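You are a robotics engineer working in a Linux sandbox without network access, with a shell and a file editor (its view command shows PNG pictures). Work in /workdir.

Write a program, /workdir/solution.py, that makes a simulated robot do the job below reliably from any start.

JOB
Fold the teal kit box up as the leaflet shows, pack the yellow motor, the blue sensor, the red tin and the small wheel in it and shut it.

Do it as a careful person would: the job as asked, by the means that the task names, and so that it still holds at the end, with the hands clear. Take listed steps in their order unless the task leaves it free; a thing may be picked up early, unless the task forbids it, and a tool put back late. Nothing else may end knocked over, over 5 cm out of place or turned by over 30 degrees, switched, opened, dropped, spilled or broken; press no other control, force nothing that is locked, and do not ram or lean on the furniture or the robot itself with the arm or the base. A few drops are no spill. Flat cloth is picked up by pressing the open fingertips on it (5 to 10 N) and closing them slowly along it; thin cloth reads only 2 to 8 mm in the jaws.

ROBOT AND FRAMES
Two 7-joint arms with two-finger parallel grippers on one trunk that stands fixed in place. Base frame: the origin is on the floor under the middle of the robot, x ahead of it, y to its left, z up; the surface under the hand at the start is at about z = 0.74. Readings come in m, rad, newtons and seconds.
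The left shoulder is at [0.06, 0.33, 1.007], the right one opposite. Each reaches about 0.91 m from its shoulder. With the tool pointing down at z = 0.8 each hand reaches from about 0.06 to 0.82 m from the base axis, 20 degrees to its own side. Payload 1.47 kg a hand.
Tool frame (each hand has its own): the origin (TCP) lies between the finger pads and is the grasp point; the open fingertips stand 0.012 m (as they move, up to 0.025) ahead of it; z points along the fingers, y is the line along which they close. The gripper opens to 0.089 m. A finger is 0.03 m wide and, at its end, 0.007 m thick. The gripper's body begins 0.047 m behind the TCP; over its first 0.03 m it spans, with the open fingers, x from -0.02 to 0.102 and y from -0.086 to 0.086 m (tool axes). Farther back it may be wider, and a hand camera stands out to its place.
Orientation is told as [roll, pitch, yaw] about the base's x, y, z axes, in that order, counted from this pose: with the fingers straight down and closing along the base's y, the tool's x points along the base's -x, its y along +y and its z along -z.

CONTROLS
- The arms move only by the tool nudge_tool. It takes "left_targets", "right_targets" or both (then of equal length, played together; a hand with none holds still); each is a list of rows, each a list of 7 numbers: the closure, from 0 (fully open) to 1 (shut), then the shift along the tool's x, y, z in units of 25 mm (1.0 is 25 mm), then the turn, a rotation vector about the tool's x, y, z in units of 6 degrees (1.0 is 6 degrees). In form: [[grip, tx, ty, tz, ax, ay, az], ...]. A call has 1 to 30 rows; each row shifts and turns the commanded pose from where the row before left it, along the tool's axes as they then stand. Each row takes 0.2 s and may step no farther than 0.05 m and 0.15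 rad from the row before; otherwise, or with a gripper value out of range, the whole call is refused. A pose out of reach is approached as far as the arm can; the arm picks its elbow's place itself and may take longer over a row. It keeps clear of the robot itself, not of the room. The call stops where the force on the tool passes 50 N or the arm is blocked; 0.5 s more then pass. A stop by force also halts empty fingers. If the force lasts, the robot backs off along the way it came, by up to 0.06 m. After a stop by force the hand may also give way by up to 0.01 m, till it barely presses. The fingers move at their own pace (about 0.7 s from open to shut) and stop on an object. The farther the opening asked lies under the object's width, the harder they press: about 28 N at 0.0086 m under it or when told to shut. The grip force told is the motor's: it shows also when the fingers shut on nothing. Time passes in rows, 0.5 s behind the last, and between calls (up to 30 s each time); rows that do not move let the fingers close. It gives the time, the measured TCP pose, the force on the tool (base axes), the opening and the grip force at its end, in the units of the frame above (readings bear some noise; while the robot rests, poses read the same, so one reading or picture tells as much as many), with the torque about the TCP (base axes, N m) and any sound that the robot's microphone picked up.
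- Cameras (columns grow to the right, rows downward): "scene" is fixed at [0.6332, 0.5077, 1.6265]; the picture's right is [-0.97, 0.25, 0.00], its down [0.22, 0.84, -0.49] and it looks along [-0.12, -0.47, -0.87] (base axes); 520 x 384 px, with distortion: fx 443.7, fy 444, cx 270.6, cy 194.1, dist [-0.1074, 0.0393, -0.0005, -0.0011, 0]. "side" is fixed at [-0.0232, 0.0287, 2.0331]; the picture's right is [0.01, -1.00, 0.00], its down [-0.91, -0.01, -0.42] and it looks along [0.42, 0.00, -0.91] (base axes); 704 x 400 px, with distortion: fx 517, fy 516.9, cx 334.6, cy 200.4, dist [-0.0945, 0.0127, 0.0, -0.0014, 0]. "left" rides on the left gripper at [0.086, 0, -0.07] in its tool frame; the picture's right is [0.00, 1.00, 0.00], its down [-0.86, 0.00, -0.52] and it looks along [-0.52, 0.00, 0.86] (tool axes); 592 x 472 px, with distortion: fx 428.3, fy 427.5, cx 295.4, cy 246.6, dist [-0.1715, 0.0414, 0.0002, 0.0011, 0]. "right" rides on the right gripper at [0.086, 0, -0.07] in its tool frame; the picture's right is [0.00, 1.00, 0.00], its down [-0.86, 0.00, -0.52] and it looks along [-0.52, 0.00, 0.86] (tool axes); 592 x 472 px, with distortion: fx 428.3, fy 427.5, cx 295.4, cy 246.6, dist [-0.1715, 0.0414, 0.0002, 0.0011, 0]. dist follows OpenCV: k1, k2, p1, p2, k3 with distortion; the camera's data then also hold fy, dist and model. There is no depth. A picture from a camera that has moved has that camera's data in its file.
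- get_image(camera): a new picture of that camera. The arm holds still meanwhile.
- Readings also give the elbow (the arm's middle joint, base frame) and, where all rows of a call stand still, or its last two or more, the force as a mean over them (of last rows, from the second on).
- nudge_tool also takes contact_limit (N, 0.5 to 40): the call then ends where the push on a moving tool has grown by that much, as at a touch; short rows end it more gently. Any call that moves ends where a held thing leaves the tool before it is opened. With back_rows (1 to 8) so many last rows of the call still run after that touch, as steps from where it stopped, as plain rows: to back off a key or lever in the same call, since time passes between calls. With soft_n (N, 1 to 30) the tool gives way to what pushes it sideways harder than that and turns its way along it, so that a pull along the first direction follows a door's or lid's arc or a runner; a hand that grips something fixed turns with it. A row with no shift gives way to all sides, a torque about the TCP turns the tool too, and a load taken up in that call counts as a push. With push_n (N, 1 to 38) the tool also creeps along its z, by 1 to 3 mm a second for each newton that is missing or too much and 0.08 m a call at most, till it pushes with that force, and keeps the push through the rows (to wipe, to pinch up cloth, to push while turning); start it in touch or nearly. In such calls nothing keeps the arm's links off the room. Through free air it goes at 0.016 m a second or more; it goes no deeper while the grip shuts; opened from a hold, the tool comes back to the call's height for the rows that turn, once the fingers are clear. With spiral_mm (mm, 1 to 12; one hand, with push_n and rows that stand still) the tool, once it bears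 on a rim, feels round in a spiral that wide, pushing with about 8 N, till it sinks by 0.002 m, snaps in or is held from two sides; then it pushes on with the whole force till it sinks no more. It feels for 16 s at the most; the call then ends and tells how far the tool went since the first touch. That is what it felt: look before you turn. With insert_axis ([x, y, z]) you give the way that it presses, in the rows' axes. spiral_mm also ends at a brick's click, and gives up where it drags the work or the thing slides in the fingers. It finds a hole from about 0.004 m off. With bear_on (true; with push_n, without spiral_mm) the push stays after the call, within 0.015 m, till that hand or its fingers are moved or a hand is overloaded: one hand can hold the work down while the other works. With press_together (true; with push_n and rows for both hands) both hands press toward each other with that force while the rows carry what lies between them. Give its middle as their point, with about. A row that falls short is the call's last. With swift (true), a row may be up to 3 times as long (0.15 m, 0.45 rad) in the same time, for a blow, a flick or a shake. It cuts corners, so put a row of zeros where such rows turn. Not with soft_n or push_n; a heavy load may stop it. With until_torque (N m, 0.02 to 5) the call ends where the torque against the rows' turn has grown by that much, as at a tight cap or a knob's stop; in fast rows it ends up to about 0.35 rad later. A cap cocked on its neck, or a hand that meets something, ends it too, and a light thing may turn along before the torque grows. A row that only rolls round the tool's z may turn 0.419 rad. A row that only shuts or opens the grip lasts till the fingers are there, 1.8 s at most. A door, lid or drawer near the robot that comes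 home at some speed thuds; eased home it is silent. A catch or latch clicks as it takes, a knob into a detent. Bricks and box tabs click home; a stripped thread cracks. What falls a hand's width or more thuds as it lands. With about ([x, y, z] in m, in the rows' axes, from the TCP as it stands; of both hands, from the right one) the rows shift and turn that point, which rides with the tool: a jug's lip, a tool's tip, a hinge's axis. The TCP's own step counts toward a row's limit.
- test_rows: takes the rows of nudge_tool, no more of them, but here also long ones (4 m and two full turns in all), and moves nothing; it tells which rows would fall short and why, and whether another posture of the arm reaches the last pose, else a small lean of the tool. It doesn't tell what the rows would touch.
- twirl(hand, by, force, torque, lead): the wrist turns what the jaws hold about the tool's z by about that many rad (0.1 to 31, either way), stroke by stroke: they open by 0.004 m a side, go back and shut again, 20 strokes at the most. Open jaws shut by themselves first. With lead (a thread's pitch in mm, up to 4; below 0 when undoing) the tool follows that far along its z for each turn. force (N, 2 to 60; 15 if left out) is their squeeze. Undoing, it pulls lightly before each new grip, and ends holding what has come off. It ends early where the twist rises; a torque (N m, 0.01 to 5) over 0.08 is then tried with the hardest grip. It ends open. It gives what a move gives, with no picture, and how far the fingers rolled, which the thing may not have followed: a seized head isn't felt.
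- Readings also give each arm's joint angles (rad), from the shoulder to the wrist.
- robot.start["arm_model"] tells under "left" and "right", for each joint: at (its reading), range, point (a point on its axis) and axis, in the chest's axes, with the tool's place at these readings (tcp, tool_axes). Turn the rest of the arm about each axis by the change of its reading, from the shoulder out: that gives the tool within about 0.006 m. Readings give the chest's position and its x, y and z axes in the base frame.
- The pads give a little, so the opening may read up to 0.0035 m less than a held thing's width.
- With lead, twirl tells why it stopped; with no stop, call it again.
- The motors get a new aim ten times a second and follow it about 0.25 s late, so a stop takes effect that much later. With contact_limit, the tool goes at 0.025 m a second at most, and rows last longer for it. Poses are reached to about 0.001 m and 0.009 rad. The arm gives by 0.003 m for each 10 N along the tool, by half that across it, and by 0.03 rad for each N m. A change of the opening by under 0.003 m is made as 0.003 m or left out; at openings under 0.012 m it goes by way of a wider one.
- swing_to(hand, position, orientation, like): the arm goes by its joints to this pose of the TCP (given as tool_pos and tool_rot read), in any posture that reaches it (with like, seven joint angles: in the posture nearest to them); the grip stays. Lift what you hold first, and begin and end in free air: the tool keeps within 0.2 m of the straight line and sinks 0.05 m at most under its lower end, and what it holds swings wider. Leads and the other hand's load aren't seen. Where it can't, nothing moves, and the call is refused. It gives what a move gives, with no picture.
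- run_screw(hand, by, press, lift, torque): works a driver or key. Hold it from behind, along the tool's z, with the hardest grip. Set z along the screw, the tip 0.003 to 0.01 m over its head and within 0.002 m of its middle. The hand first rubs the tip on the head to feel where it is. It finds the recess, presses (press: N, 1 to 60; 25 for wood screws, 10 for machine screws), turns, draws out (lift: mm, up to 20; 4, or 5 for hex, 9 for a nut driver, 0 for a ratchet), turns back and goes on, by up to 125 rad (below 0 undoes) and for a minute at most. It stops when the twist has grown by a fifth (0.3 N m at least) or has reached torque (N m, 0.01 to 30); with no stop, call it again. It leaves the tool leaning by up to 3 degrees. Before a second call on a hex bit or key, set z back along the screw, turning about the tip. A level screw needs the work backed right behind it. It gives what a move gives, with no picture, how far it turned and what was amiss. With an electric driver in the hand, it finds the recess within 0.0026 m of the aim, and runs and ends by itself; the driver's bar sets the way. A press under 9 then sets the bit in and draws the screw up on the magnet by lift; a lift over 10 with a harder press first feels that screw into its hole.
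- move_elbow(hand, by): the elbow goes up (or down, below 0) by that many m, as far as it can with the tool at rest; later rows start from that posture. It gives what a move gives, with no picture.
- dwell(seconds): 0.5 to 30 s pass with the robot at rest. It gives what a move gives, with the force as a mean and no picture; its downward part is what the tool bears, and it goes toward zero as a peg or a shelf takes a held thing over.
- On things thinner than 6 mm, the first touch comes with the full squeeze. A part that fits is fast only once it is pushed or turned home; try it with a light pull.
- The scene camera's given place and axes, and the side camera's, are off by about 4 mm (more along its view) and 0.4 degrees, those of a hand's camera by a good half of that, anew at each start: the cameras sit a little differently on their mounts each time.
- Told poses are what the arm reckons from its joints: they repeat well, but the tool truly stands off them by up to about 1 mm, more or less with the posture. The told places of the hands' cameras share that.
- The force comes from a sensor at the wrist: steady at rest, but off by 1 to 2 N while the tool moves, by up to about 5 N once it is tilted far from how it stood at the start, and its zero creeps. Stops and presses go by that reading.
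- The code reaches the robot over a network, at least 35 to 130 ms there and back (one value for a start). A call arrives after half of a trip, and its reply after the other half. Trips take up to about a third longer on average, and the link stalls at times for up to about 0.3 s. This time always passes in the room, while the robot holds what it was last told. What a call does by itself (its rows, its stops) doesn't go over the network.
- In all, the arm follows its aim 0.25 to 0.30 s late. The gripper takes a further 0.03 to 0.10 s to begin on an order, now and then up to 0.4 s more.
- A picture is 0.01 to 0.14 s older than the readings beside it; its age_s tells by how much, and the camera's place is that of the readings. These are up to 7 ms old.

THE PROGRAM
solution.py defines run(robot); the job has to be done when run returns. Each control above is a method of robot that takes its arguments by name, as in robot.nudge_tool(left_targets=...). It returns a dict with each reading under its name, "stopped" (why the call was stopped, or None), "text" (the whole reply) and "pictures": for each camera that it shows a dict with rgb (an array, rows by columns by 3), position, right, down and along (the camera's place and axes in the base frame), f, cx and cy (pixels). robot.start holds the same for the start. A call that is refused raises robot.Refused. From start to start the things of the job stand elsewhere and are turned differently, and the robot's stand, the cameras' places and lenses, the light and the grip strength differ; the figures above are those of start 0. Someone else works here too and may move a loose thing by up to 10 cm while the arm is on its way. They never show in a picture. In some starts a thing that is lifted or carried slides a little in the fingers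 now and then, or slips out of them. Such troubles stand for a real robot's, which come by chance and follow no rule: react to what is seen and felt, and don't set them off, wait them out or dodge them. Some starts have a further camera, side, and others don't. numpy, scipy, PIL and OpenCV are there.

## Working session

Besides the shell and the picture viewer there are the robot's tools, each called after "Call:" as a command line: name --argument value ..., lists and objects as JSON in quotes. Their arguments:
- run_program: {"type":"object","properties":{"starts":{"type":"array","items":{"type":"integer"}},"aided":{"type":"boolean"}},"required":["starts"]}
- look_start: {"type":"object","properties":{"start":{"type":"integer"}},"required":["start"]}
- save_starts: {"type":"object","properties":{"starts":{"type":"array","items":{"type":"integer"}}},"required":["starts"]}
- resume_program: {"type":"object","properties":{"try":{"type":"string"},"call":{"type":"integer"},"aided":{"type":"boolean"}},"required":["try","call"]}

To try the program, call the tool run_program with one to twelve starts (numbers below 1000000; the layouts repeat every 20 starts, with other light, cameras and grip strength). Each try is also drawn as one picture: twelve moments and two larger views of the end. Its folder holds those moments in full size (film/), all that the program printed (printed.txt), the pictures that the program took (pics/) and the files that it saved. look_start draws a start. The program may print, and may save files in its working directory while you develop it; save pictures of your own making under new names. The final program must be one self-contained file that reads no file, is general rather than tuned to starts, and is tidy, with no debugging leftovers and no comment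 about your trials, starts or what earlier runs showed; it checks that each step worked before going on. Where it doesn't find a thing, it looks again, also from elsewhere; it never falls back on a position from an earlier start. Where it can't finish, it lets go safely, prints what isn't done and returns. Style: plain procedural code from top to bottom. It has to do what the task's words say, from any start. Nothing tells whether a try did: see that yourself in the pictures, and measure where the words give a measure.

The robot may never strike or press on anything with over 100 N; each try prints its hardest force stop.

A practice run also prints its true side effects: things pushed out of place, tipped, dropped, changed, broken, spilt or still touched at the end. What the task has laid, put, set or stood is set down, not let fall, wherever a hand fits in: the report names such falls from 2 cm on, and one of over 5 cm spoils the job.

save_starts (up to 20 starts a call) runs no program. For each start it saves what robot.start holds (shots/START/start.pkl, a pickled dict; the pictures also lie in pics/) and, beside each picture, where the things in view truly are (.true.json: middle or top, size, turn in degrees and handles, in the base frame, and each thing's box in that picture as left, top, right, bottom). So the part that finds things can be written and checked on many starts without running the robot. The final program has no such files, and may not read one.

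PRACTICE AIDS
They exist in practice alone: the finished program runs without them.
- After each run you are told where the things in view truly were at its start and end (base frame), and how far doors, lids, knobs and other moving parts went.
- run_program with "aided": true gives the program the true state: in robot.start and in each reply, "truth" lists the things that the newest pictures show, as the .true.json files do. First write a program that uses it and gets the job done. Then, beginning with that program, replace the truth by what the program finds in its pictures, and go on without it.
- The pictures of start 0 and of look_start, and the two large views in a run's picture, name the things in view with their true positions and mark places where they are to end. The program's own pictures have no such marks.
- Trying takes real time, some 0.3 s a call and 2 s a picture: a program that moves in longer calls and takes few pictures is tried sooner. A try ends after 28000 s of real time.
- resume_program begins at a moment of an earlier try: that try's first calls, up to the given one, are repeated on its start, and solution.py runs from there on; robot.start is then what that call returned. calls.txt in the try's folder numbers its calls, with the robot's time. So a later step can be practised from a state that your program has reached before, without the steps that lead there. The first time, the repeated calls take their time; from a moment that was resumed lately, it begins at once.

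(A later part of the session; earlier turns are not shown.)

Call:
run_program --starts '[40325,51789,62852,73414,84176,95238,106299]'

```text
start 40325: the program ran to its end; ended at 1277 s after 527 calls; force stops 0; side effects: none; picture: runs/058_start40325/film.png
truly, at the start (base frame, m): teal kit box middle [0.42, -0.042, 0.741], turned -175.0 degrees; yellow motor middle [0.289, 0.277, 0.749], turned -110.0 degrees; teal kit box inside top [0.42, -0.043, 0.743], turned -175.0 degrees; blue sensor middle [0.345, 0.223, 0.749], turned -89.0 degrees; red tin middle [0.409, 0.237, 0.749], turned -113.0 degrees; small wheel middle [0.538, 0.296, 0.749], turned -53.0 degrees; teal kit box front wall middle [0.411, 0.066, 0.741], turned to -0.0 degrees (shut 90.0, open 0.0); teal kit box left front ear middle [0.531, 0.075, 0.741], turned to -0.0 degrees (shut 90.0, open 0.0); teal kit box wall top middle [0.409, 0.096, 0.741], turned to -0.0 degrees (shut 90.0, open 0.0); teal kit box left side middle [0.54, -0.032, 0.741], turned to 0.0 degrees (shut 90.0, open 0.0); teal kit box inner wall middle [0.406, 0.125, 0.741], turned to -0.0 degrees (shut 90.0, open 0.0); box leaflet middle [0.709, -0.063, 0.873], turned -101.0 degrees; teal kit box back wall middle [0.429, -0.15, 0.741], turned to -0.0 degrees (shut 90.0, open 0.0); teal kit box right front ear middle [0.291, 0.056, 0.741], turned to -0.0 degrees (shut 90.0, open 0.0); teal kit box right side middle [0.3, -0.051, 0.741], turned to 0.0 degrees (shut 90.0, open 0.0); teal kit box left back ear middle [0.549, -0.139, 0.741], turned to 0.0 degrees (shut 90.0, open 0.0)
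truly, at the end (base frame, m): teal kit box middle [0.366, 0.003, 0.741], turned -177.0 degrees; yellow motor middle [0.331, -0.028, 0.752], turned -87.0 degrees; teal kit box inside top [0.366, 0.002, 0.743], turned -177.0 degrees; blue sensor middle [0.327, 0.037, 0.752], turned -87.0 degrees; red tin middle [0.395, -0.032, 0.752], turned -113.0 degrees; small wheel middle [0.389, 0.033, 0.752], turned -53.0 degrees; teal kit box wall top middle [0.362, 0.082, 0.795], turned to 87.1 degrees (shut 90.0, open 0.0); teal kit box left front ear middle [0.426, 0.085, 0.767], turned to 89.6 degrees (shut 90.0, open 0.0); teal kit box front wall middle [0.362, 0.085, 0.768], turned to 89.5 degrees (shut 90.0, open 0.0); teal kit box back wall middle [0.371, -0.079, 0.768], turned to 87.7 degrees (shut 90.0, open 0.0); teal kit box inner wall middle [0.362, 0.078, 0.769], turned to 92.2 degrees (shut 90.0, open 0.0); teal kit box lid flap middle [0.363, 0.074, 0.771], turned to 87.0 degrees (shut 90.0, open 0.0); teal kit box left back ear middle [0.435, -0.071, 0.767], turned to 89.8 degrees (shut 90.0, open 0.0); teal kit box right back ear middle [0.306, -0.078, 0.768], turned to 89.5 degrees (shut 90.0, open 0.0); teal kit box right front ear middle [0.298, 0.078, 0.768], turned to 89.6 degrees (shut 90.0, open 0.0); teal kit box lid middle [0.367, -0.004, 0.794], turned to 92.7 degrees (shut 90.0, open 0.0)
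truly, parts that move: teal kit box front wall turns from 90 (shut) to 0 (open) degrees: -0 at the start, -0.1 to 90.7 on the way, 89.5 at the end; teal kit box left front ear turns from 90 (shut) to 0 (open) degrees: -0 at the start, -50.4 to 155.9 on the way, 89.6 at the end; teal kit box wall top turns from 90 (shut) to 0 (open) degrees: -0 at the start, -0 to 91.3 on the way, 87.1 at the end; teal kit box left side turns from 90 (shut) to 0 (open) degrees: 0 at the start, 0 to 152.3 on the way, 91 at the end; teal kit box inner wall turns from 90 (shut) to 0 (open) degrees: -0 at the start, -0 to 132.1 on the way, 92.2 at the end; teal kit box back wall turns from 90 (shut) to 0 (open) degrees: -0 at the start, -0.5 to 90.5 on the way, 87.7 at the end; teal kit box right front ear turns from 90 (shut) to 0 (open) degrees: -0 at the start, -45.8 to 157.8 on the way, 89.6 at the end; teal kit box right side turns from 90 (shut) to 0 (open) degrees: 0 at the start, 0 to 151 on the way, 90.5 at the end
the left hand was stopped: stopped in row 4 (left hand): the held thing left the tool; the commanded pose is now the measured one
The box is folded, packed and shut.

start 51789: the program ran to its end; ended at 1301 s after 533 calls; force stops 0; side effects: none; picture: runs/058_start51789/film.png
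truly, at the start (base frame, m): teal kit box middle [0.366, -0.103, 0.741], turned -169.0 degrees; yellow motor middle [0.293, 0.255, 0.749], turned -68.0 degrees; teal kit box inside top [0.367, -0.105, 0.743], turned -169.0 degrees; blue sensor middle [0.353, 0.171, 0.749], turned -102.0 degrees; red tin middle [0.418, 0.232, 0.749], turned -112.0 degrees; small wheel middle [0.525, 0.25, 0.749], turned -112.0 degrees; box leaflet middle [0.708, -0.08, 0.873], turned -91.0 degrees; teal kit box left side middle [0.485, -0.079, 0.741], turned to 0.0 degrees (shut 90.0, open 0.0); teal kit box left back ear middle [0.506, -0.185, 0.741], turned to 0.0 degrees (shut 90.0, open 0.0); teal kit box left front ear middle [0.463, 0.026, 0.741], turned to -0.0 degrees (shut 90.0, open 0.0); teal kit box back wall middle [0.388, -0.209, 0.741], turned to -0.0 degrees (shut 90.0, open 0.0); teal kit box front wall middle [0.345, 0.003, 0.741], turned to -0.0 degrees (shut 90.0, open 0.0); teal kit box wall top middle [0.339, 0.032, 0.741], turned to -0.0 degrees (shut 90.0, open 0.0); teal kit box left lid wing middle [0.517, -0.292, 0.741], turned to 0.0 degrees (shut 90.0, open 0.0); teal kit box inner wall middle [0.333, 0.061, 0.741], turned to -0.0 degrees (shut 90.0, open 0.0); teal kit box lid middle [0.408, -0.31, 0.741], turned to 0.0 degrees (shut 90.0, open 0.0)
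truly, at the end (base frame, m): teal kit box middle [0.365, 0.001, 0.741], turned -179.0 degrees; yellow motor middle [0.329, -0.029, 0.752], turned -89.0 degrees; teal kit box inside top [0.365, -0.001, 0.743], turned -179.0 degrees; blue sensor middle [0.327, 0.041, 0.752], turned -89.0 degrees; red tin middle [0.392, -0.035, 0.752], turned -124.0 degrees; small wheel middle [0.39, 0.027, 0.752], turned -113.0 degrees; teal kit box wall top middle [0.363, 0.079, 0.795], turned to 86.8 degrees (shut 90.0, open 0.0); teal kit box front wall middle [0.363, 0.082, 0.768], turned to 89.5 degrees (shut 90.0, open 0.0); teal kit box left front ear middle [0.427, 0.081, 0.767], turned to 89.6 degrees (shut 90.0, open 0.0); teal kit box back wall middle [0.367, -0.082, 0.768], turned to 87.6 degrees (shut 90.0, open 0.0); teal kit box inner wall middle [0.363, 0.075, 0.769], turned to 92.4 degrees (shut 90.0, open 0.0); teal kit box lid flap middle [0.363, 0.071, 0.773], turned to 87.5 degrees (shut 90.0, open 0.0); teal kit box left back ear middle [0.431, -0.076, 0.767], turned to 89.5 degrees (shut 90.0, open 0.0); teal kit box right back ear middle [0.302, -0.079, 0.768], turned to 89.5 degrees (shut 90.0, open 0.0); teal kit box right front ear middle [0.298, 0.077, 0.768], turned to 89.6 degrees (shut 90.0, open 0.0); teal kit box lid middle [0.365, -0.006, 0.795], turned to 92.2 degrees (shut 90.0, open 0.0)
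truly, parts that move: teal kit box left side turns from 90 (shut) to 0 (open) degrees: 0 at the start, 0 to 153.2 on the way, 91.1 at the end; teal kit box left back ear turns from 90 (shut) to 0 (open) degrees: 0 at the start, -53.4 to 159.1 on the way, 89.5 at the end; teal kit box left front ear turns from 90 (shut) to 0 (open) degrees: -0 at the start, -53.4 to 157.8 on the way, 89.6 at the end; teal kit box back wall turns from 90 (shut) to 0 (open) degrees: -0 at the start, -0.3 to 90.5 on the way, 87.6 at the end; teal kit box front wall turns from 90 (shut) to 0 (open) degrees: -0 at the start, -0.1 to 90.6 on the way, 89.5 at the end; teal kit box wall top turns from 90 (shut) to 0 (open) degrees: -0 at the start, -0 to 91 on the way, 86.8 at the end; teal kit box left lid wing turns from 90 (shut) to 0 (open) degrees: 0 at the start, 0 to 156.6 on the way, 93.6 at the end; teal kit box inner wall turns from 90 (shut) to 0 (open) degrees: -0 at the start, -0 to 131.9 on the way, 92.4 at the end
the left hand was stopped: stopped in row 12 (left hand): the held thing left the tool; the commanded pose is now the measured one
the left hand was stopped: stopped in row 4 (left hand): the held thing left the tool; the commanded pose is now the measured one
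The box is folded, packed and shut.

start 62852: the program ran to its end; ended at 1227 s after 499 calls; force stops 0; side effects: none; picture: runs/058_start62852/film.png
truly, at the start (base frame, m): teal kit box middle [0.518, -0.108, 0.741], turned 178.0 degrees; yellow motor middle [0.391, 0.205, 0.749], turned -110.0 degrees; teal kit box inside top [0.518, -0.109, 0.743], turned 178.0 degrees; blue sensor middle [0.465, 0.202, 0.749], turned -91.0 degrees; red tin middle [0.529, 0.182, 0.749], turned -87.0 degrees; small wheel middle [0.614, 0.259, 0.749], turned -63.0 degrees; teal kit box right side middle [0.398, -0.102, 0.741], turned to 0.0 degrees (shut 90.0, open 0.0); teal kit box right back ear middle [0.393, -0.21, 0.741], turned to 0.0 degrees (shut 90.0, open 0.0); teal kit box back wall middle [0.513, -0.216, 0.741], turned to -0.0 degrees (shut 90.0, open 0.0); teal kit box right front ear middle [0.402, 0.005, 0.741], turned to -0.0 degrees (shut 90.0, open 0.0); teal kit box front wall middle [0.523, 0.0, 0.741], turned to -0.0 degrees (shut 90.0, open 0.0); teal kit box wall top middle [0.524, 0.03, 0.741], turned to -0.0 degrees (shut 90.0, open 0.0); teal kit box left side middle [0.639, -0.113, 0.741], turned to 0.0 degrees (shut 90.0, open 0.0); teal kit box inner wall middle [0.525, 0.06, 0.741], turned to -0.0 degrees (shut 90.0, open 0.0); teal kit box right lid wing middle [0.399, -0.317, 0.741], turned to 0.0 degrees (shut 90.0, open 0.0); teal kit box lid middle [0.509, -0.319, 0.741], turned to 0.0 degrees (shut 90.0, open 0.0)
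truly, at the end (base frame, m): teal kit box middle [0.467, 0.001, 0.741], turned -179.0 degrees; yellow motor middle [0.432, -0.028, 0.752], turned -89.0 degrees; teal kit box inside top [0.467, 0.0, 0.743], turned -179.0 degrees; blue sensor middle [0.429, 0.037, 0.752], turned -89.0 degrees; red tin middle [0.495, -0.034, 0.752], turned -87.0 degrees; small wheel middle [0.492, 0.029, 0.752], turned -63.0 degrees; teal kit box wall top middle [0.466, 0.08, 0.795], turned to 86.8 degrees (shut 90.0, open 0.0); teal kit box right front ear middle [0.401, 0.079, 0.768], turned to 89.6 degrees (shut 90.0, open 0.0); teal kit box right back ear middle [0.404, -0.078, 0.768], turned to 90.2 degrees (shut 90.0, open 0.0); teal kit box front wall middle [0.466, 0.083, 0.768], turned to 89.5 degrees (shut 90.0, open 0.0); teal kit box back wall middle [0.469, -0.081, 0.768], turned to 87.7 degrees (shut 90.0, open 0.0); teal kit box inner wall middle [0.466, 0.076, 0.769], turned to 92.5 degrees (shut 90.0, open 0.0); teal kit box lid flap middle [0.466, 0.072, 0.771], turned to 87.0 degrees (shut 90.0, open 0.0); teal kit box left front ear middle [0.53, 0.081, 0.767], turned to 89.6 degrees (shut 90.0, open 0.0); teal kit box left back ear middle [0.533, -0.075, 0.767], turned to 90.6 degrees (shut 90.0, open 0.0); teal kit box lid middle [0.467, -0.006, 0.794], turned to 92.6 degrees (shut 90.0, open 0.0)
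truly, parts that move: teal kit box right side turns from 90 (shut) to 0 (open) degrees: 0 at the start, 0 to 151.2 on the way, 90.7 at the end; teal kit box right back ear turns from 90 (shut) to 0 (open) degrees: 0 at the start, -46.2 to 159.7 on the way, 90.2 at the end; teal kit box back wall turns from 90 (shut) to 0 (open) degrees: -0 at the start, -0.4 to 90.6 on the way, 87.7 at the end; teal kit box right front ear turns from 90 (shut) to 0 (open) degrees: -0 at the start, -46.3 to 157.2 on the way, 89.6 at the end; teal kit box front wall turns from 90 (shut) to 0 (open) degrees: -0 at the start, -0.1 to 90.7 on the way, 89.5 at the end; teal kit box wall top turns from 90 (shut) to 0 (open) degrees: -0 at the start, -0 to 91.1 on the way, 86.8 at the end; teal kit box left side turns from 90 (shut) to 0 (open) degrees: 0 at the start, 0 to 153.3 on the way, 91.1 at the end; teal kit box inner wall turns from 90 (shut) to 0 (open) degrees: -0 at the start, -0 to 136.1 on the way, 92.5 at the end
The box is folded, packed and shut.

start 73414: the program ran to its end; ended at 1269 s after 514 calls; force stops 0; side effects: none; picture: runs/058_start73414/film.png
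truly, at the start (base frame, m): teal kit box middle [0.498, -0.1, 0.741], turned 155.0 degrees; yellow motor middle [0.355, 0.174, 0.749], turned -110.0 degrees; teal kit box inside top [0.497, -0.101, 0.743], turned 155.0 degrees; blue sensor middle [0.447, 0.217, 0.749], turned -95.0 degrees; red tin middle [0.509, 0.182, 0.749], turned -116.0 degrees; small wheel middle [0.595, 0.257, 0.749], turned -85.0 degrees; teal kit box front wall middle [0.543, -0.001, 0.741], turned to -0.0 degrees (shut 90.0, open 0.0); teal kit box right side middle [0.388, -0.05, 0.741], turned to 0.0 degrees (shut 90.0, open 0.0); teal kit box back wall middle [0.453, -0.198, 0.741], turned to -0.0 degrees (shut 90.0, open 0.0); teal kit box wall top middle [0.555, 0.026, 0.741], turned to -0.0 degrees (shut 90.0, open 0.0); teal kit box left side middle [0.607, -0.15, 0.741], turned to 0.0 degrees (shut 90.0, open 0.0); teal kit box right front ear middle [0.433, 0.048, 0.741], turned to -0.0 degrees (shut 90.0, open 0.0); teal kit box inner wall middle [0.567, 0.053, 0.741], turned to -0.0 degrees (shut 90.0, open 0.0); teal kit box left front ear middle [0.652, -0.052, 0.741], turned to -0.0 degrees (shut 90.0, open 0.0); teal kit box right back ear middle [0.343, -0.147, 0.741], turned to 0.0 degrees (shut 90.0, open 0.0); teal kit box left back ear middle [0.562, -0.248, 0.741], turned to 0.0 degrees (shut 90.0, open 0.0)
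truly, at the end (base frame, m): teal kit box middle [0.469, 0.003, 0.741], turned -179.0 degrees; yellow motor middle [0.432, -0.026, 0.752], turned -89.0 degrees; teal kit box inside top [0.469, 0.001, 0.743], turned -179.0 degrees; blue sensor middle [0.43, 0.039, 0.752], turned -89.0 degrees; red tin middle [0.496, -0.033, 0.752], turned -116.0 degrees; small wheel middle [0.493, 0.03, 0.752], turned -86.0 degrees; teal kit box wall top middle [0.467, 0.082, 0.795], turned to 86.7 degrees (shut 90.0, open 0.0); teal kit box right front ear middle [0.403, 0.08, 0.768], turned to 89.6 degrees (shut 90.0, open 0.0); teal kit box right back ear middle [0.406, -0.077, 0.768], turned to 89.5 degrees (shut 90.0, open 0.0); teal kit box front wall middle [0.467, 0.085, 0.768], turned to 89.5 degrees (shut 90.0, open 0.0); teal kit box back wall middle [0.47, -0.08, 0.768], turned to 87.6 degrees (shut 90.0, open 0.0); teal kit box inner wall middle [0.467, 0.078, 0.769], turned to 92.6 degrees (shut 90.0, open 0.0); teal kit box lid flap middle [0.467, 0.073, 0.772], turned to 87.1 degrees (shut 90.0, open 0.0); teal kit box left front ear middle [0.531, 0.083, 0.767], turned to 89.6 degrees (shut 90.0, open 0.0); teal kit box left back ear middle [0.534, -0.074, 0.767], turned to 89.5 degrees (shut 90.0, open 0.0); teal kit box lid middle [0.469, -0.004, 0.794], turned to 92.6 degrees (shut 90.0, open 0.0)
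truly, parts that move: teal kit box front wall turns from 90 (shut) to 0 (open) degrees: -0 at the start, -0.1 to 90.6 on the way, 89.5 at the end; teal kit box right side turns from 90 (shut) to 0 (open) degrees: 0 at the start, 0 to 149.9 on the way, 90.2 at the end; teal kit box back wall turns from 90 (shut) to 0 (open) degrees: -0 at the start, -0.2 to 90.5 on the way, 87.6 at the end; teal kit box wall top turns from 90 (shut) to 0 (open) degrees: -0 at the start, -0 to 91 on the way, 86.7 at the end; teal kit box left side turns from 90 (shut) to 0 (open) degrees: 0 at the start, 0 to 152.7 on the way, 91 at the end; teal kit box right front ear turns from 90 (shut) to 0 (open) degrees: -0 at the start, -41.4 to 159.1 on the way, 89.6 at the end; teal kit box inner wall turns from 90 (shut) to 0 (open) degrees: -0 at the start, -0 to 134.8 on the way, 92.6 at the end; teal kit box left front ear turns from 90 (shut) to 0 (open) degrees: -0 at the start, -51.6 to 158.3 on the way, 89.6 at the end
The box is folded, packed and shut.

start 84176: the program ran to its end; ended at 1195 s after 489 calls; force stops 0; side effects: none; picture: runs/058_start84176/film.png
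truly, at the start (base frame, m): teal kit box middle [0.426, -0.076, 0.741], turned -168.0 degrees; yellow motor middle [0.276, 0.197, 0.749], turned -118.0 degrees; teal kit box inside top [0.426, -0.078, 0.743], turned -168.0 degrees; blue sensor middle [0.365, 0.218, 0.749], turned -98.0 degrees; red tin middle [0.426, 0.221, 0.749], turned -110.0 degrees; small wheel middle [0.525, 0.226, 0.749], turned -99.0 degrees; teal kit box back wall middle [0.448, -0.182, 0.741], turned to -0.0 degrees (shut 90.0, open 0.0); teal kit box left back ear middle [0.566, -0.157, 0.741], turned to 0.0 degrees (shut 90.0, open 0.0); teal kit box left side middle [0.544, -0.051, 0.741], turned to 0.0 degrees (shut 90.0, open 0.0); teal kit box right back ear middle [0.33, -0.206, 0.741], turned to 0.0 degrees (shut 90.0, open 0.0); teal kit box right side middle [0.307, -0.101, 0.741], turned to 0.0 degrees (shut 90.0, open 0.0); teal kit box lid middle [0.469, -0.283, 0.741], turned to 0.0 degrees (shut 90.0, open 0.0); box leaflet middle [0.702, -0.119, 0.873], turned -84.0 degrees; teal kit box front wall middle [0.403, 0.03, 0.741], turned to -0.0 degrees (shut 90.0, open 0.0); teal kit box left lid wing middle [0.577, -0.264, 0.741], turned to 0.0 degrees (shut 90.0, open 0.0); teal kit box wall top middle [0.397, 0.059, 0.741], turned to -0.0 degrees (shut 90.0, open 0.0)
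truly, at the end (base frame, m): teal kit box middle [0.369, 0.001, 0.741], turned -179.0 degrees; yellow motor middle [0.333, -0.027, 0.752], turned -89.0 degrees; teal kit box inside top [0.369, 0.0, 0.743], turned -179.0 degrees; blue sensor middle [0.331, 0.039, 0.752], turned -88.0 degrees; red tin middle [0.396, -0.033, 0.752], turned -111.0 degrees; small wheel middle [0.394, 0.03, 0.752], turned -99.0 degrees; teal kit box wall top middle [0.367, 0.08, 0.795], turned to 86.8 degrees (shut 90.0, open 0.0); teal kit box front wall middle [0.367, 0.083, 0.768], turned to 89.5 degrees (shut 90.0, open 0.0); teal kit box back wall middle [0.371, -0.081, 0.768], turned to 87.7 degrees (shut 90.0, open 0.0); teal kit box left front ear middle [0.431, 0.081, 0.768], turned to 89.6 degrees (shut 90.0, open 0.0); teal kit box inner wall middle [0.367, 0.076, 0.769], turned to 92.6 degrees (shut 90.0, open 0.0); teal kit box lid flap middle [0.367, 0.072, 0.772], turned to 87.2 degrees (shut 90.0, open 0.0); teal kit box left back ear middle [0.435, -0.075, 0.768], turned to 90.1 degrees (shut 90.0, open 0.0); teal kit box right back ear middle [0.307, -0.078, 0.768], turned to 90.1 degrees (shut 90.0, open 0.0); teal kit box right front ear middle [0.303, 0.078, 0.768], turned to 89.6 degrees (shut 90.0, open 0.0); teal kit box lid middle [0.369, -0.006, 0.794], turned to 92.3 degrees (shut 90.0, open 0.0)
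truly, parts that move: teal kit box back wall turns from 90 (shut) to 0 (open) degrees: -0 at the start, -0.2 to 90.5 on the way, 87.7 at the end; teal kit box left back ear turns from 90 (shut) to 0 (open) degrees: 0 at the start, -47.3 to 161.2 on the way, 90.1 at the end; teal kit box left side turns from 90 (shut) to 0 (open) degrees: 0 at the start, 0 to 151.5 on the way, 90.6 at the end; teal kit box right back ear turns from 90 (shut) to 0 (open) degrees: 0 at the start, -48.2 to 159.3 on the way, 90.1 at the end; teal kit box right side turns from 90 (shut) to 0 (open) degrees: 0 at the start, 0 to 151.7 on the way, 90.6 at the end; teal kit box lid turns from 90 (shut) to 0 (open) degrees: 0 at the start, -0.4 to 92.3 on the way, 92.3 at the end; teal kit box front wall turns from 90 (shut) to 0 (open) degrees: -0 at the start, -0.1 to 90.6 on the way, 89.5 at the end; teal kit box left lid wing turns from 90 (shut) to 0 (open) degrees: 0 at the start, 0 to 155.5 on the way, 93 at the end
The box is folded, packed and shut.

start 95238: the program ran to its end; ended at 1229 s after 516 calls; force stops 0; side effects: none; picture: runs/058_start95238/film.png
truly, at the start (base frame, m): teal kit box middle [0.431, -0.028, 0.741], turned 152.0 degrees; yellow motor middle [0.313, 0.208, 0.749], turned -77.0 degrees; teal kit box inside top [0.43, -0.029, 0.743], turned 152.0 degrees; blue sensor middle [0.39, 0.227, 0.749], turned -72.0 degrees; red tin middle [0.461, 0.239, 0.749], turned -70.0 degrees; small wheel middle [0.569, 0.218, 0.749], turned -104.0 degrees; teal kit box left side middle [0.538, -0.084, 0.741], turned to -0.0 degrees (shut 90.0, open 0.0); teal kit box front wall middle [0.482, 0.068, 0.741], turned to -0.0 degrees (shut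 90.0, open 0.0); teal kit box left front ear middle [0.588, 0.011, 0.741], turned to -0.0 degrees (shut 90.0, open 0.0); teal kit box wall top middle [0.496, 0.094, 0.741], turned to -0.0 degrees (shut 90.0, open 0.0); teal kit box inner wall middle [0.509, 0.12, 0.741], turned to -0.0 degrees (shut 90.0, open 0.0); teal kit box back wall middle [0.38, -0.123, 0.741], turned to -0.0 degrees (shut 90.0, open 0.0); teal kit box left back ear middle [0.487, -0.179, 0.741], turned to 0.0 degrees (shut 90.0, open 0.0); teal kit box right side middle [0.324, 0.029, 0.741], turned to 0.0 degrees (shut 90.0, open 0.0); teal kit box right front ear middle [0.375, 0.124, 0.741], turned to -0.0 degrees (shut 90.0, open 0.0); box leaflet middle [0.752, -0.148, 0.873], turned -78.0 degrees
truly, at the end (base frame, m): teal kit box middle [0.42, 0.002, 0.741], turned -178.0 degrees; yellow motor middle [0.384, -0.028, 0.752], turned -89.0 degrees; teal kit box inside top [0.42, 0.0, 0.743], turned -178.0 degrees; blue sensor middle [0.382, 0.038, 0.752], turned -89.0 degrees; red tin middle [0.447, -0.034, 0.752], turned -65.0 degrees; small wheel middle [0.444, 0.029, 0.752], turned -104.0 degrees; teal kit box wall top middle [0.418, 0.081, 0.795], turned to 86.2 degrees (shut 90.0, open 0.0); teal kit box front wall middle [0.417, 0.084, 0.768], turned to 89.5 degrees (shut 90.0, open 0.0); teal kit box back wall middle [0.422, -0.081, 0.768], turned to 87.6 degrees (shut 90.0, open 0.0); teal kit box inner wall middle [0.418, 0.077, 0.769], turned to 93.1 degrees (shut 90.0, open 0.0); teal kit box lid flap middle [0.418, 0.072, 0.773], turned to 87.7 degrees (shut 90.0, open 0.0); teal kit box right front ear middle [0.353, 0.079, 0.768], turned to 89.6 degrees (shut 90.0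, open 0.0); teal kit box right back ear middle [0.357, -0.078, 0.768], turned to 90.0 degrees (shut 90.0, open 0.0); teal kit box left front ear middle [0.482, 0.082, 0.767], turned to 89.6 degrees (shut 90.0, open 0.0); teal kit box left back ear middle [0.486, -0.074, 0.767], turned to 90.5 degrees (shut 90.0, open 0.0); teal kit box lid middle [0.42, -0.005, 0.795], turned to 92.0 degrees (shut 90.0, open 0.0)
truly, parts that move: teal kit box left side turns from 90 (shut) to 0 (open) degrees: -0 at the start, -0 to 152.8 on the way, 91 at the end; teal kit box front wall turns from 90 (shut) to 0 (open) degrees: -0 at the start, -0.1 to 90.6 on the way, 89.5 at the end; teal kit box left front ear turns from 90 (shut) to 0 (open) degrees: -0 at the start, -51.9 to 157.5 on the way, 89.6 at the end; teal kit box wall top turns from 90 (shut) to 0 (open) degrees: -0 at the start, -0 to 90.6 on the way, 86.2 at the end; teal kit box inner wall turns from 90 (shut) to 0 (open) degrees: -0 at the start, -0 to 135.7 on the way, 93.1 at the end; teal kit box back wall turns from 90 (shut) to 0 (open) degrees: -0 at the start, -0.5 to 90.5 on the way, 87.6 at the end; teal kit box left back ear turns from 90 (shut) to 0 (open) degrees: 0 at the start, -51.9 to 161 on the way, 90.5 at the end; teal kit box right side turns from 90 (shut) to 0 (open) degrees: 0 at the start, 0 to 149.4 on the way, 90.1 at the end
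The box is folded, packed and shut.

start 106299: the program ran to its end; ended at 1211 s after 502 calls; force stops 0; side effects: none; picture: runs/058_start106299/film.png
truly, at the start (base frame, m): teal kit box middle [0.46, -0.037, 0.741], turned 178.0 degrees; yellow motor middle [0.308, 0.222, 0.749], turned -72.0 degrees; teal kit box inside top [0.46, -0.039, 0.743], turned 178.0 degrees; blue sensor middle [0.389, 0.258, 0.749], turned -61.0 degrees; red tin middle [0.472, 0.203, 0.749], turned -99.0 degrees; small wheel middle [0.599, 0.248, 0.749], turned -128.0 degrees; teal kit box back wall middle [0.457, -0.145, 0.741], turned to -0.0 degrees (shut 90.0, open 0.0); teal kit box right back ear middle [0.336, -0.14, 0.741], turned to 0.0 degrees (shut 90.0, open 0.0); teal kit box right side middle [0.34, -0.033, 0.741], turned to 0.0 degrees (shut 90.0, open 0.0); teal kit box left back ear middle [0.577, -0.149, 0.741], turned to 0.0 degrees (shut 90.0, open 0.0); teal kit box left side middle [0.581, -0.041, 0.741], turned to 0.0 degrees (shut 90.0, open 0.0); teal kit box lid middle [0.453, -0.248, 0.741], turned to 0.0 degrees (shut 90.0, open 0.0); teal kit box front wall middle [0.464, 0.071, 0.741], turned to -0.0 degrees (shut 90.0, open 0.0); teal kit box right lid wing middle [0.343, -0.248, 0.741], turned to 0.0 degrees (shut 90.0, open 0.0); teal kit box left lid wing middle [0.563, -0.255, 0.741], turned to 0.0 degrees (shut 90.0, open 0.0); teal kit box wall top middle [0.465, 0.101, 0.741], turned to -0.0 degrees (shut 90.0, open 0.0)
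truly, at the end (base frame, m): teal kit box middle [0.416, 0.003, 0.741], turned -179.0 degrees; yellow motor middle [0.379, -0.027, 0.752], turned -89.0 degrees; teal kit box inside top [0.416, 0.002, 0.743], turned -179.0 degrees; blue sensor middle [0.378, 0.041, 0.752], turned -89.0 degrees; red tin middle [0.443, -0.033, 0.752], turned -98.0 degrees; small wheel middle [0.442, 0.032, 0.752], turned -128.0 degrees; teal kit box wall top middle [0.415, 0.082, 0.795], turned to 86.6 degrees (shut 90.0, open 0.0); teal kit box front wall middle [0.415, 0.085, 0.768], turned to 89.5 degrees (shut 90.0, open 0.0); teal kit box inner wall middle [0.415, 0.078, 0.769], turned to 92.6 degrees (shut 90.0, open 0.0); teal kit box back wall middle [0.418, -0.079, 0.768], turned to 87.6 degrees (shut 90.0, open 0.0); teal kit box lid flap middle [0.415, 0.073, 0.773], turned to 87.6 degrees (shut 90.0, open 0.0); teal kit box right front ear middle [0.35, 0.08, 0.768], turned to 89.6 degrees (shut 90.0, open 0.0); teal kit box right back ear middle [0.353, -0.076, 0.768], turned to 89.9 degrees (shut 90.0, open 0.0); teal kit box left front ear middle [0.479, 0.083, 0.767], turned to 89.6 degrees (shut 90.0, open 0.0); teal kit box left back ear middle [0.482, -0.074, 0.767], turned to 90.2 degrees (shut 90.0, open 0.0); teal kit box lid middle [0.416, -0.004, 0.795], turned to 92.1 degrees (shut 90.0, open 0.0)
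truly, parts that move: teal kit box back wall turns from 90 (shut) to 0 (open) degrees: -0 at the start, -0.3 to 90.6 on the way, 87.6 at the end; teal kit box right back ear turns from 90 (shut) to 0 (open) degrees: 0 at the start, -38.6 to 160.4 on the way, 89.9 at the end; teal kit box right side turns from 90 (shut) to 0 (open) degrees: 0 at the start, 0 to 149.2 on the way, 90 at the end; teal kit box left back ear turns from 90 (shut) to 0 (open) degrees: 0 at the start, -57.2 to 159.8 on the way, 90.2 at the end; teal kit box left side turns from 90 (shut) to 0 (open) degrees: 0 at the start, 0 to 154.3 on the way, 91.1 at the end; teal kit box lid turns from 90 (shut) to 0 (open) degrees: 0 at the start, -0.4 to 92.1 on the way, 92.1 at the end; teal kit box front wall turns from 90 (shut) to 0 (open) degrees: -0 at the start, -0.1 to 90.6 on the way, 89.5 at the end; teal kit box right lid wing turns from 90 (shut) to 0 (open) degrees: 0 at the start, 0 to 156.8 on the way, 93.8 at the end
The box is folded, packed and shut.
```

```bash
cd /workdir && for s in 40325 51789; do d=runs/058_start$s; echo "== $d"; ls $d/pics | grep -v json | tr '\n' ' ' | tail -c 900; echo; awk '$2>980' $d/calls.txt | awk '{printf "%s:%s:%s ", $1,$2,substr($4,1,5)}' ; echo; done
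```

```text
== runs/058_start40325
000_left.png 000_right.png 000_scene.png 000_side.png 007_left.png 008_right.png 009_scene.png 017_right.png 020_right.png 025_left.png 027_left.png 041_right.png 074_right.png 095_left.png 108_right.png 144_right.png 160_left.png 187_left.png 203_left.png 224_left.png 239_left.png 275_left.png 282_right.png 298_right.png 313_right.png 341_right.png 379_right.png 391_right.png 414_right.png 428_right.png 444_right.png 456_right.png 464_left.png 466_left.png 479_left.png 483_left.png 495_left.png 500_left.png 502_left.png 514_left.png 518_left.png 530_left.png 535_left.png 547_left.png 557_right.png 583_right.png 
393:981.9:nudge 394:986.5:nudge 395:993.1:nudge 396:995.0:nudge 397:1010.6:dwell 398:1017.2:nudge 399:1018.5:nudge 400:1021.3:nudge 401:1025.2:nudge 402:1025.2:get_i 403:1027.7:nudge 404:1028.5:swing 405:1030.4:nudge 406:1032.0:nudge 407:1035.5:nudge 408:1036.3:swing 409:1040.2:nudge 410:1040.3:get_i 411:1042.9:nudge 412:1043.0:get_i 413:1045.1:nudge 414:1048.5:nudge 415:1049.3:nudge 416:1050.8:nudge 417:1052.2:nudge 418:1054.6:nudge 419:1059.9:nudge 420:1061.6:nudge 421:1063.4:nudge 422:1064.5:nudge 423:1066.1:nudge 424:1066.2:get_i 425:1070.4:nudge 426:1071.3:swing 427:1075.1:nudge 428:1075.2:get_i 429:1077.1:nudge 430:1080.5:nudge 431:1081.5:nudge 432:1082.8:nudge 433:1084.2:nudge 434:1085.5:nudge 435:1087.2:nudge 436:1088.4:nudge 437:1091.8:nudge 438:1092.7:swing 439:1096.5:nudge 440:1096.6:get_i 441:1100.4:nudge 442:1101.2:swing 443:1105.1:nudge 444:1105.1:get_i 445:1108.0:nudge 446:1108.0:get_i 447:1109.9:nudge 448:1113.3:nudge 449:1114.3:nudge 450:1115.6:nudge 451:1117.0:nudge 452:1118.4:nudge 453:1123.5:nudge 454:1124.8:nudge 455:1126.6:nudge 456:1127.6:nudge 457:1129.3:nudge 458:1129.4:get_i 459:1133.8:nudge 460:1134.8:swing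 461:1138.6:nudge 462:1138.7:get_i 463:1140.3:nudge 464:1143.7:nudge 465:1145.0:nudge 466:1146.5:nudge 467:1147.9:nudge 468:1150.0:nudge 469:1155.5:nudge 470:1157.0:nudge 471:1158.9:nudge 472:1159.9:nudge 473:1161.6:nudge 474:1161.6:get_i 475:1165.8:nudge 476:1166.8:swing 477:1170.6:nudge 478:1170.7:get_i 479:1172.2:nudge 480:1175.6:nudge 481:1176.5:nudge 482:1177.9:nudge 483:1179.3:nudge 484:1181.6:nudge 485:1187.2:nudge 486:1188.9:nudge 487:1190.7:nudge 488:1191.8:nudge 489:1193.2:nudge 490:1193.3:get_i 491:1197.7:nudge 492:1198.9:swing 493:1202.3:nudge 494:1204.8:nudge 495:1206.9:nudge 496:1208.8:nudge 497:1210.6:nudge 498:1212.5:nudge 499:1214.7:nudge 500:1214.8:get_i 501:1218.8:nudge 502:1220.6:nudge 503:1223.5:nudge 504:1229.8:nudge 505:1231.6:nudge 506:1233.4:nudge 507:1235.3:nudge 508:1237.1:nudge 509:1238.3:nudge 510:1240.1:nudge 511:1242.0:nudge 512:1245.6:nudge 513:1247.5:nudge 514:1250.1:nudge 515:1251.8:nudge 516:1255.3:dwell 517:1257.2:nudge 518:1258.8:nudge 519:1262.1:nudge 520:1263.3:swing 521:1264.7:nudge 522:1268.2:nudge 523:1269.0:swing 524:1272.7:nudge 525:1272.7:get_i 526:1276.4:nudge 527:1277.3:swing 
== runs/058_start51789
000_left.png 000_right.png 000_scene.png 000_side.png 007_left.png 008_right.png 009_scene.png 017_right.png 020_right.png 025_left.png 027_left.png 041_right.png 076_right.png 097_left.png 109_right.png 144_right.png 160_left.png 188_left.png 203_left.png 221_left.png 236_left.png 273_left.png 280_right.png 296_right.png 311_right.png 340_right.png 365_right.png 379_right.png 400_right.png 414_right.png 430_right.png 442_right.png 450_left.png 452_left.png 465_left.png 469_left.png 483_left.png 487_left.png 489_left.png 491_left.png 503_left.png 507_left.png 519_left.png 523_left.png 525_left.png 537_left.png 541_left.png 554_left.png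 564_right.png 590_right.png 
383:994.7:dwell 384:1001.4:nudge 385:1002.7:nudge 386:1005.6:nudge 387:1009.4:nudge 388:1009.5:get_i 389:1011.9:nudge 390:1012.8:swing 391:1014.6:nudge 392:1016.3:nudge 393:1019.9:nudge 394:1020.8:swing 395:1024.5:nudge 396:1024.6:get_i 397:1027.3:nudge 398:1027.5:get_i 399:1029.5:nudge 400:1032.9:nudge 401:1034.4:nudge 402:1035.6:nudge 403:1037.1:nudge 404:1039.4:nudge 405:1044.9:nudge 406:1046.6:nudge 407:1048.5:nudge 408:1049.6:nudge 409:1051.2:nudge 410:1051.3:get_i 411:1055.5:nudge 412:1056.5:swing 413:1060.2:nudge 414:1060.3:get_i 415:1062.3:nudge 416:1065.7:nudge 417:1066.7:nudge 418:1068.0:nudge 419:1069.5:nudge 420:1071.0:nudge 421:1073.7:nudge 422:1075.5:nudge 423:1077.2:nudge 424:1080.5:nudge 425:1081.4:swing 426:1085.3:nudge 427:1085.4:get_i 428:1089.0:nudge 429:1089.9:swing 430:1093.6:nudge 431:1093.7:get_i 432:1096.7:nudge 433:1096.8:get_i 434:1098.8:nudge 435:1098.9:get_i 436:1100.7:nudge 437:1104.0:nudge 438:1105.1:nudge 439:1106.4:nudge 440:1107.8:nudge 441:1108.7:nudge 442:1114.5:nudge 443:1115.7:nudge 444:1117.6:nudge 445:1118.7:nudge 446:1120.3:nudge 447:1120.5:get_i 448:1124.5:nudge 449:1125.5:swing 450:1129.1:nudge 451:1129.2:get_i 452:1130.8:nudge 453:1134.2:nudge 454:1135.7:nudge 455:1137.1:nudge 456:1138.8:nudge 457:1140.6:nudge 458:1141.9:nudge 459:1145.2:nudge 460:1146.1:swing 461:1149.8:nudge 462:1149.9:get_i 463:1153.4:nudge 464:1154.3:swing 465:1158.0:nudge 466:1158.0:get_i 467:1160.7:nudge 468:1160.8:get_i 469:1162.4:nudge 470:1165.8:nudge 471:1167.2:nudge 472:1168.7:nudge 473:1170.2:nudge 474:1172.2:nudge 475:1177.8:nudge 476:1179.3:nudge 477:1181.2:nudge 478:1182.2:nudge 479:1183.9:nudge 480:1184.0:get_i 481:1188.3:nudge 482:1189.1:swing 483:1192.8:nudge 484:1192.9:get_i 485:1194.6:nudge 486:1198.0:nudge 487:1199.4:nudge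 488:1200.9:nudge 489:1202.4:nudge 490:1204.4:nudge 491:1210.1:nudge 492:1211.8:nudge 493:1213.7:nudge 494:1214.8:nudge 495:1216.2:nudge 496:1216.3:get_i 497:1220.5:nudge 498:1221.6:swing 499:1225.1:nudge 500:1227.6:nudge 501:1229.8:nudge 502:1231.7:nudge 503:1233.6:nudge 504:1235.4:nudge 505:1237.5:nudge 506:1237.6:get_i 507:1241.8:nudge 508:1243.7:nudge 509:1246.6:nudge 510:1252.9:nudge 511:1254.7:nudge 512:1256.6:nudge 513:1258.5:nudge 514:1260.3:nudge 515:1261.4:nudge 516:1263.4:nudge 517:1265.2:nudge 518:1268.9:nudge 519:1270.8:nudge 520:1273.4:nudge 521:1275.1:nudge 522:1278.7:dwell 523:1280.6:nudge 524:1282.2:nudge 525:1285.5:nudge 526:1287.5:swing 527:1289.0:nudge 528:1292.2:nudge 529:1293.1:swing 530:1296.8:nudge 531:1296.9:get_i 532:1300.5:nudge 533:1301.4:swing 
```

View /workdir/runs/058_start51789/film.png

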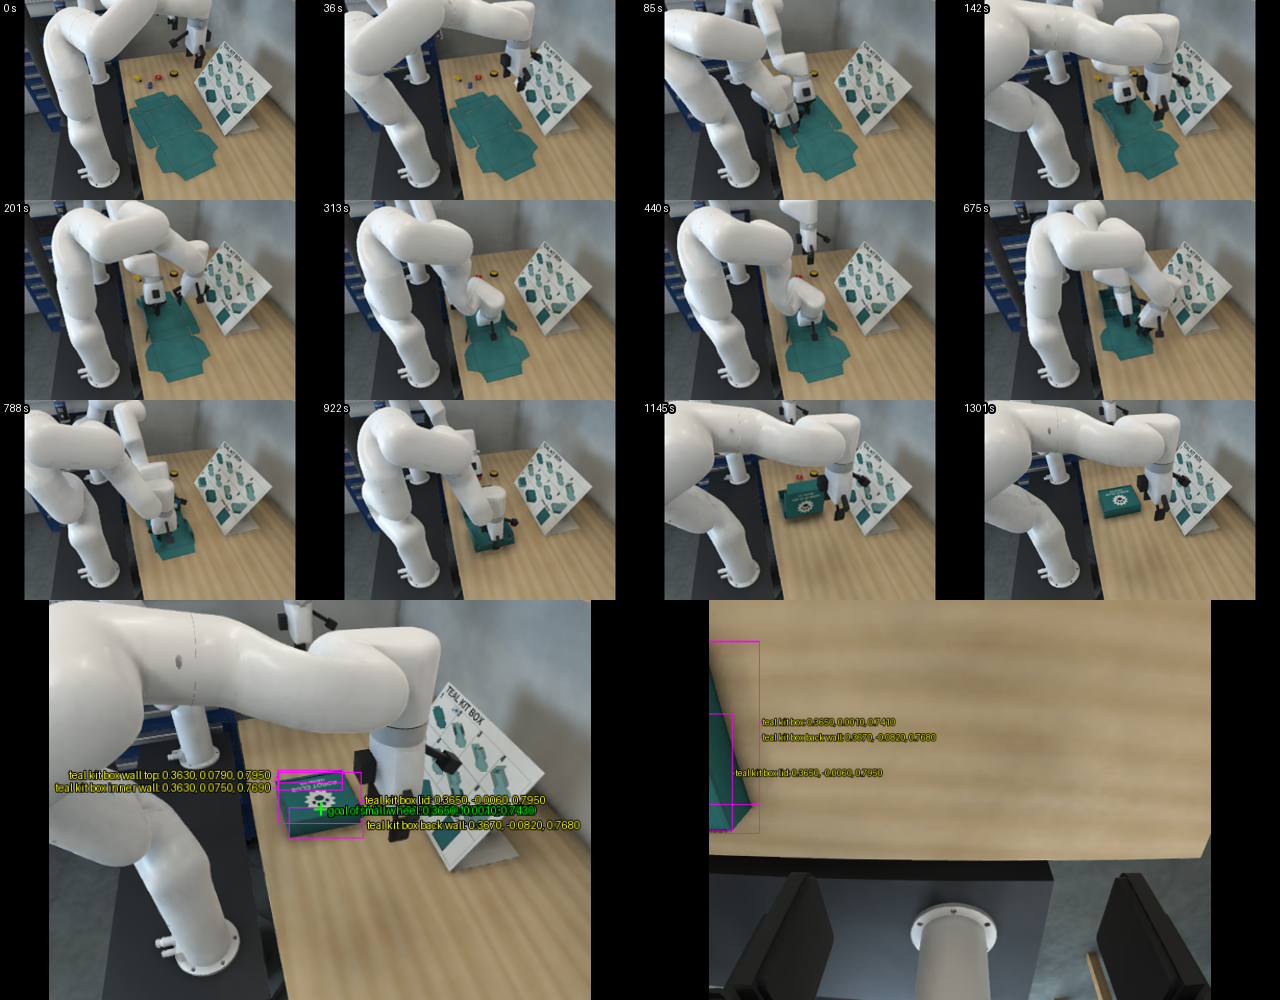

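```bash
cd /workdir && python3 - <<'E'
from PIL import Image, ImageDraw
rows=[("51789",[469,483,491,503]),("51789",[507,519,525,554]),("40325",[483,495,502,547])]
W,H=355,283
im=Image.new("RGB",(W*4,H*3))
for r,(s,ns) in enumerate(rows):
    for c,n in enumerate(ns):
        p=Image.open(f"runs/058_start{s}/pics/{n:03d}_left.png").resize((W,H))
        ImageDraw.Draw(p).text((4,4),f"{s} {n}",fill=(255,255,0))
        im.paste(p,(c*W,r*H))
im.save("/tmp/slips.png")
E
```

```text
(no output)
```

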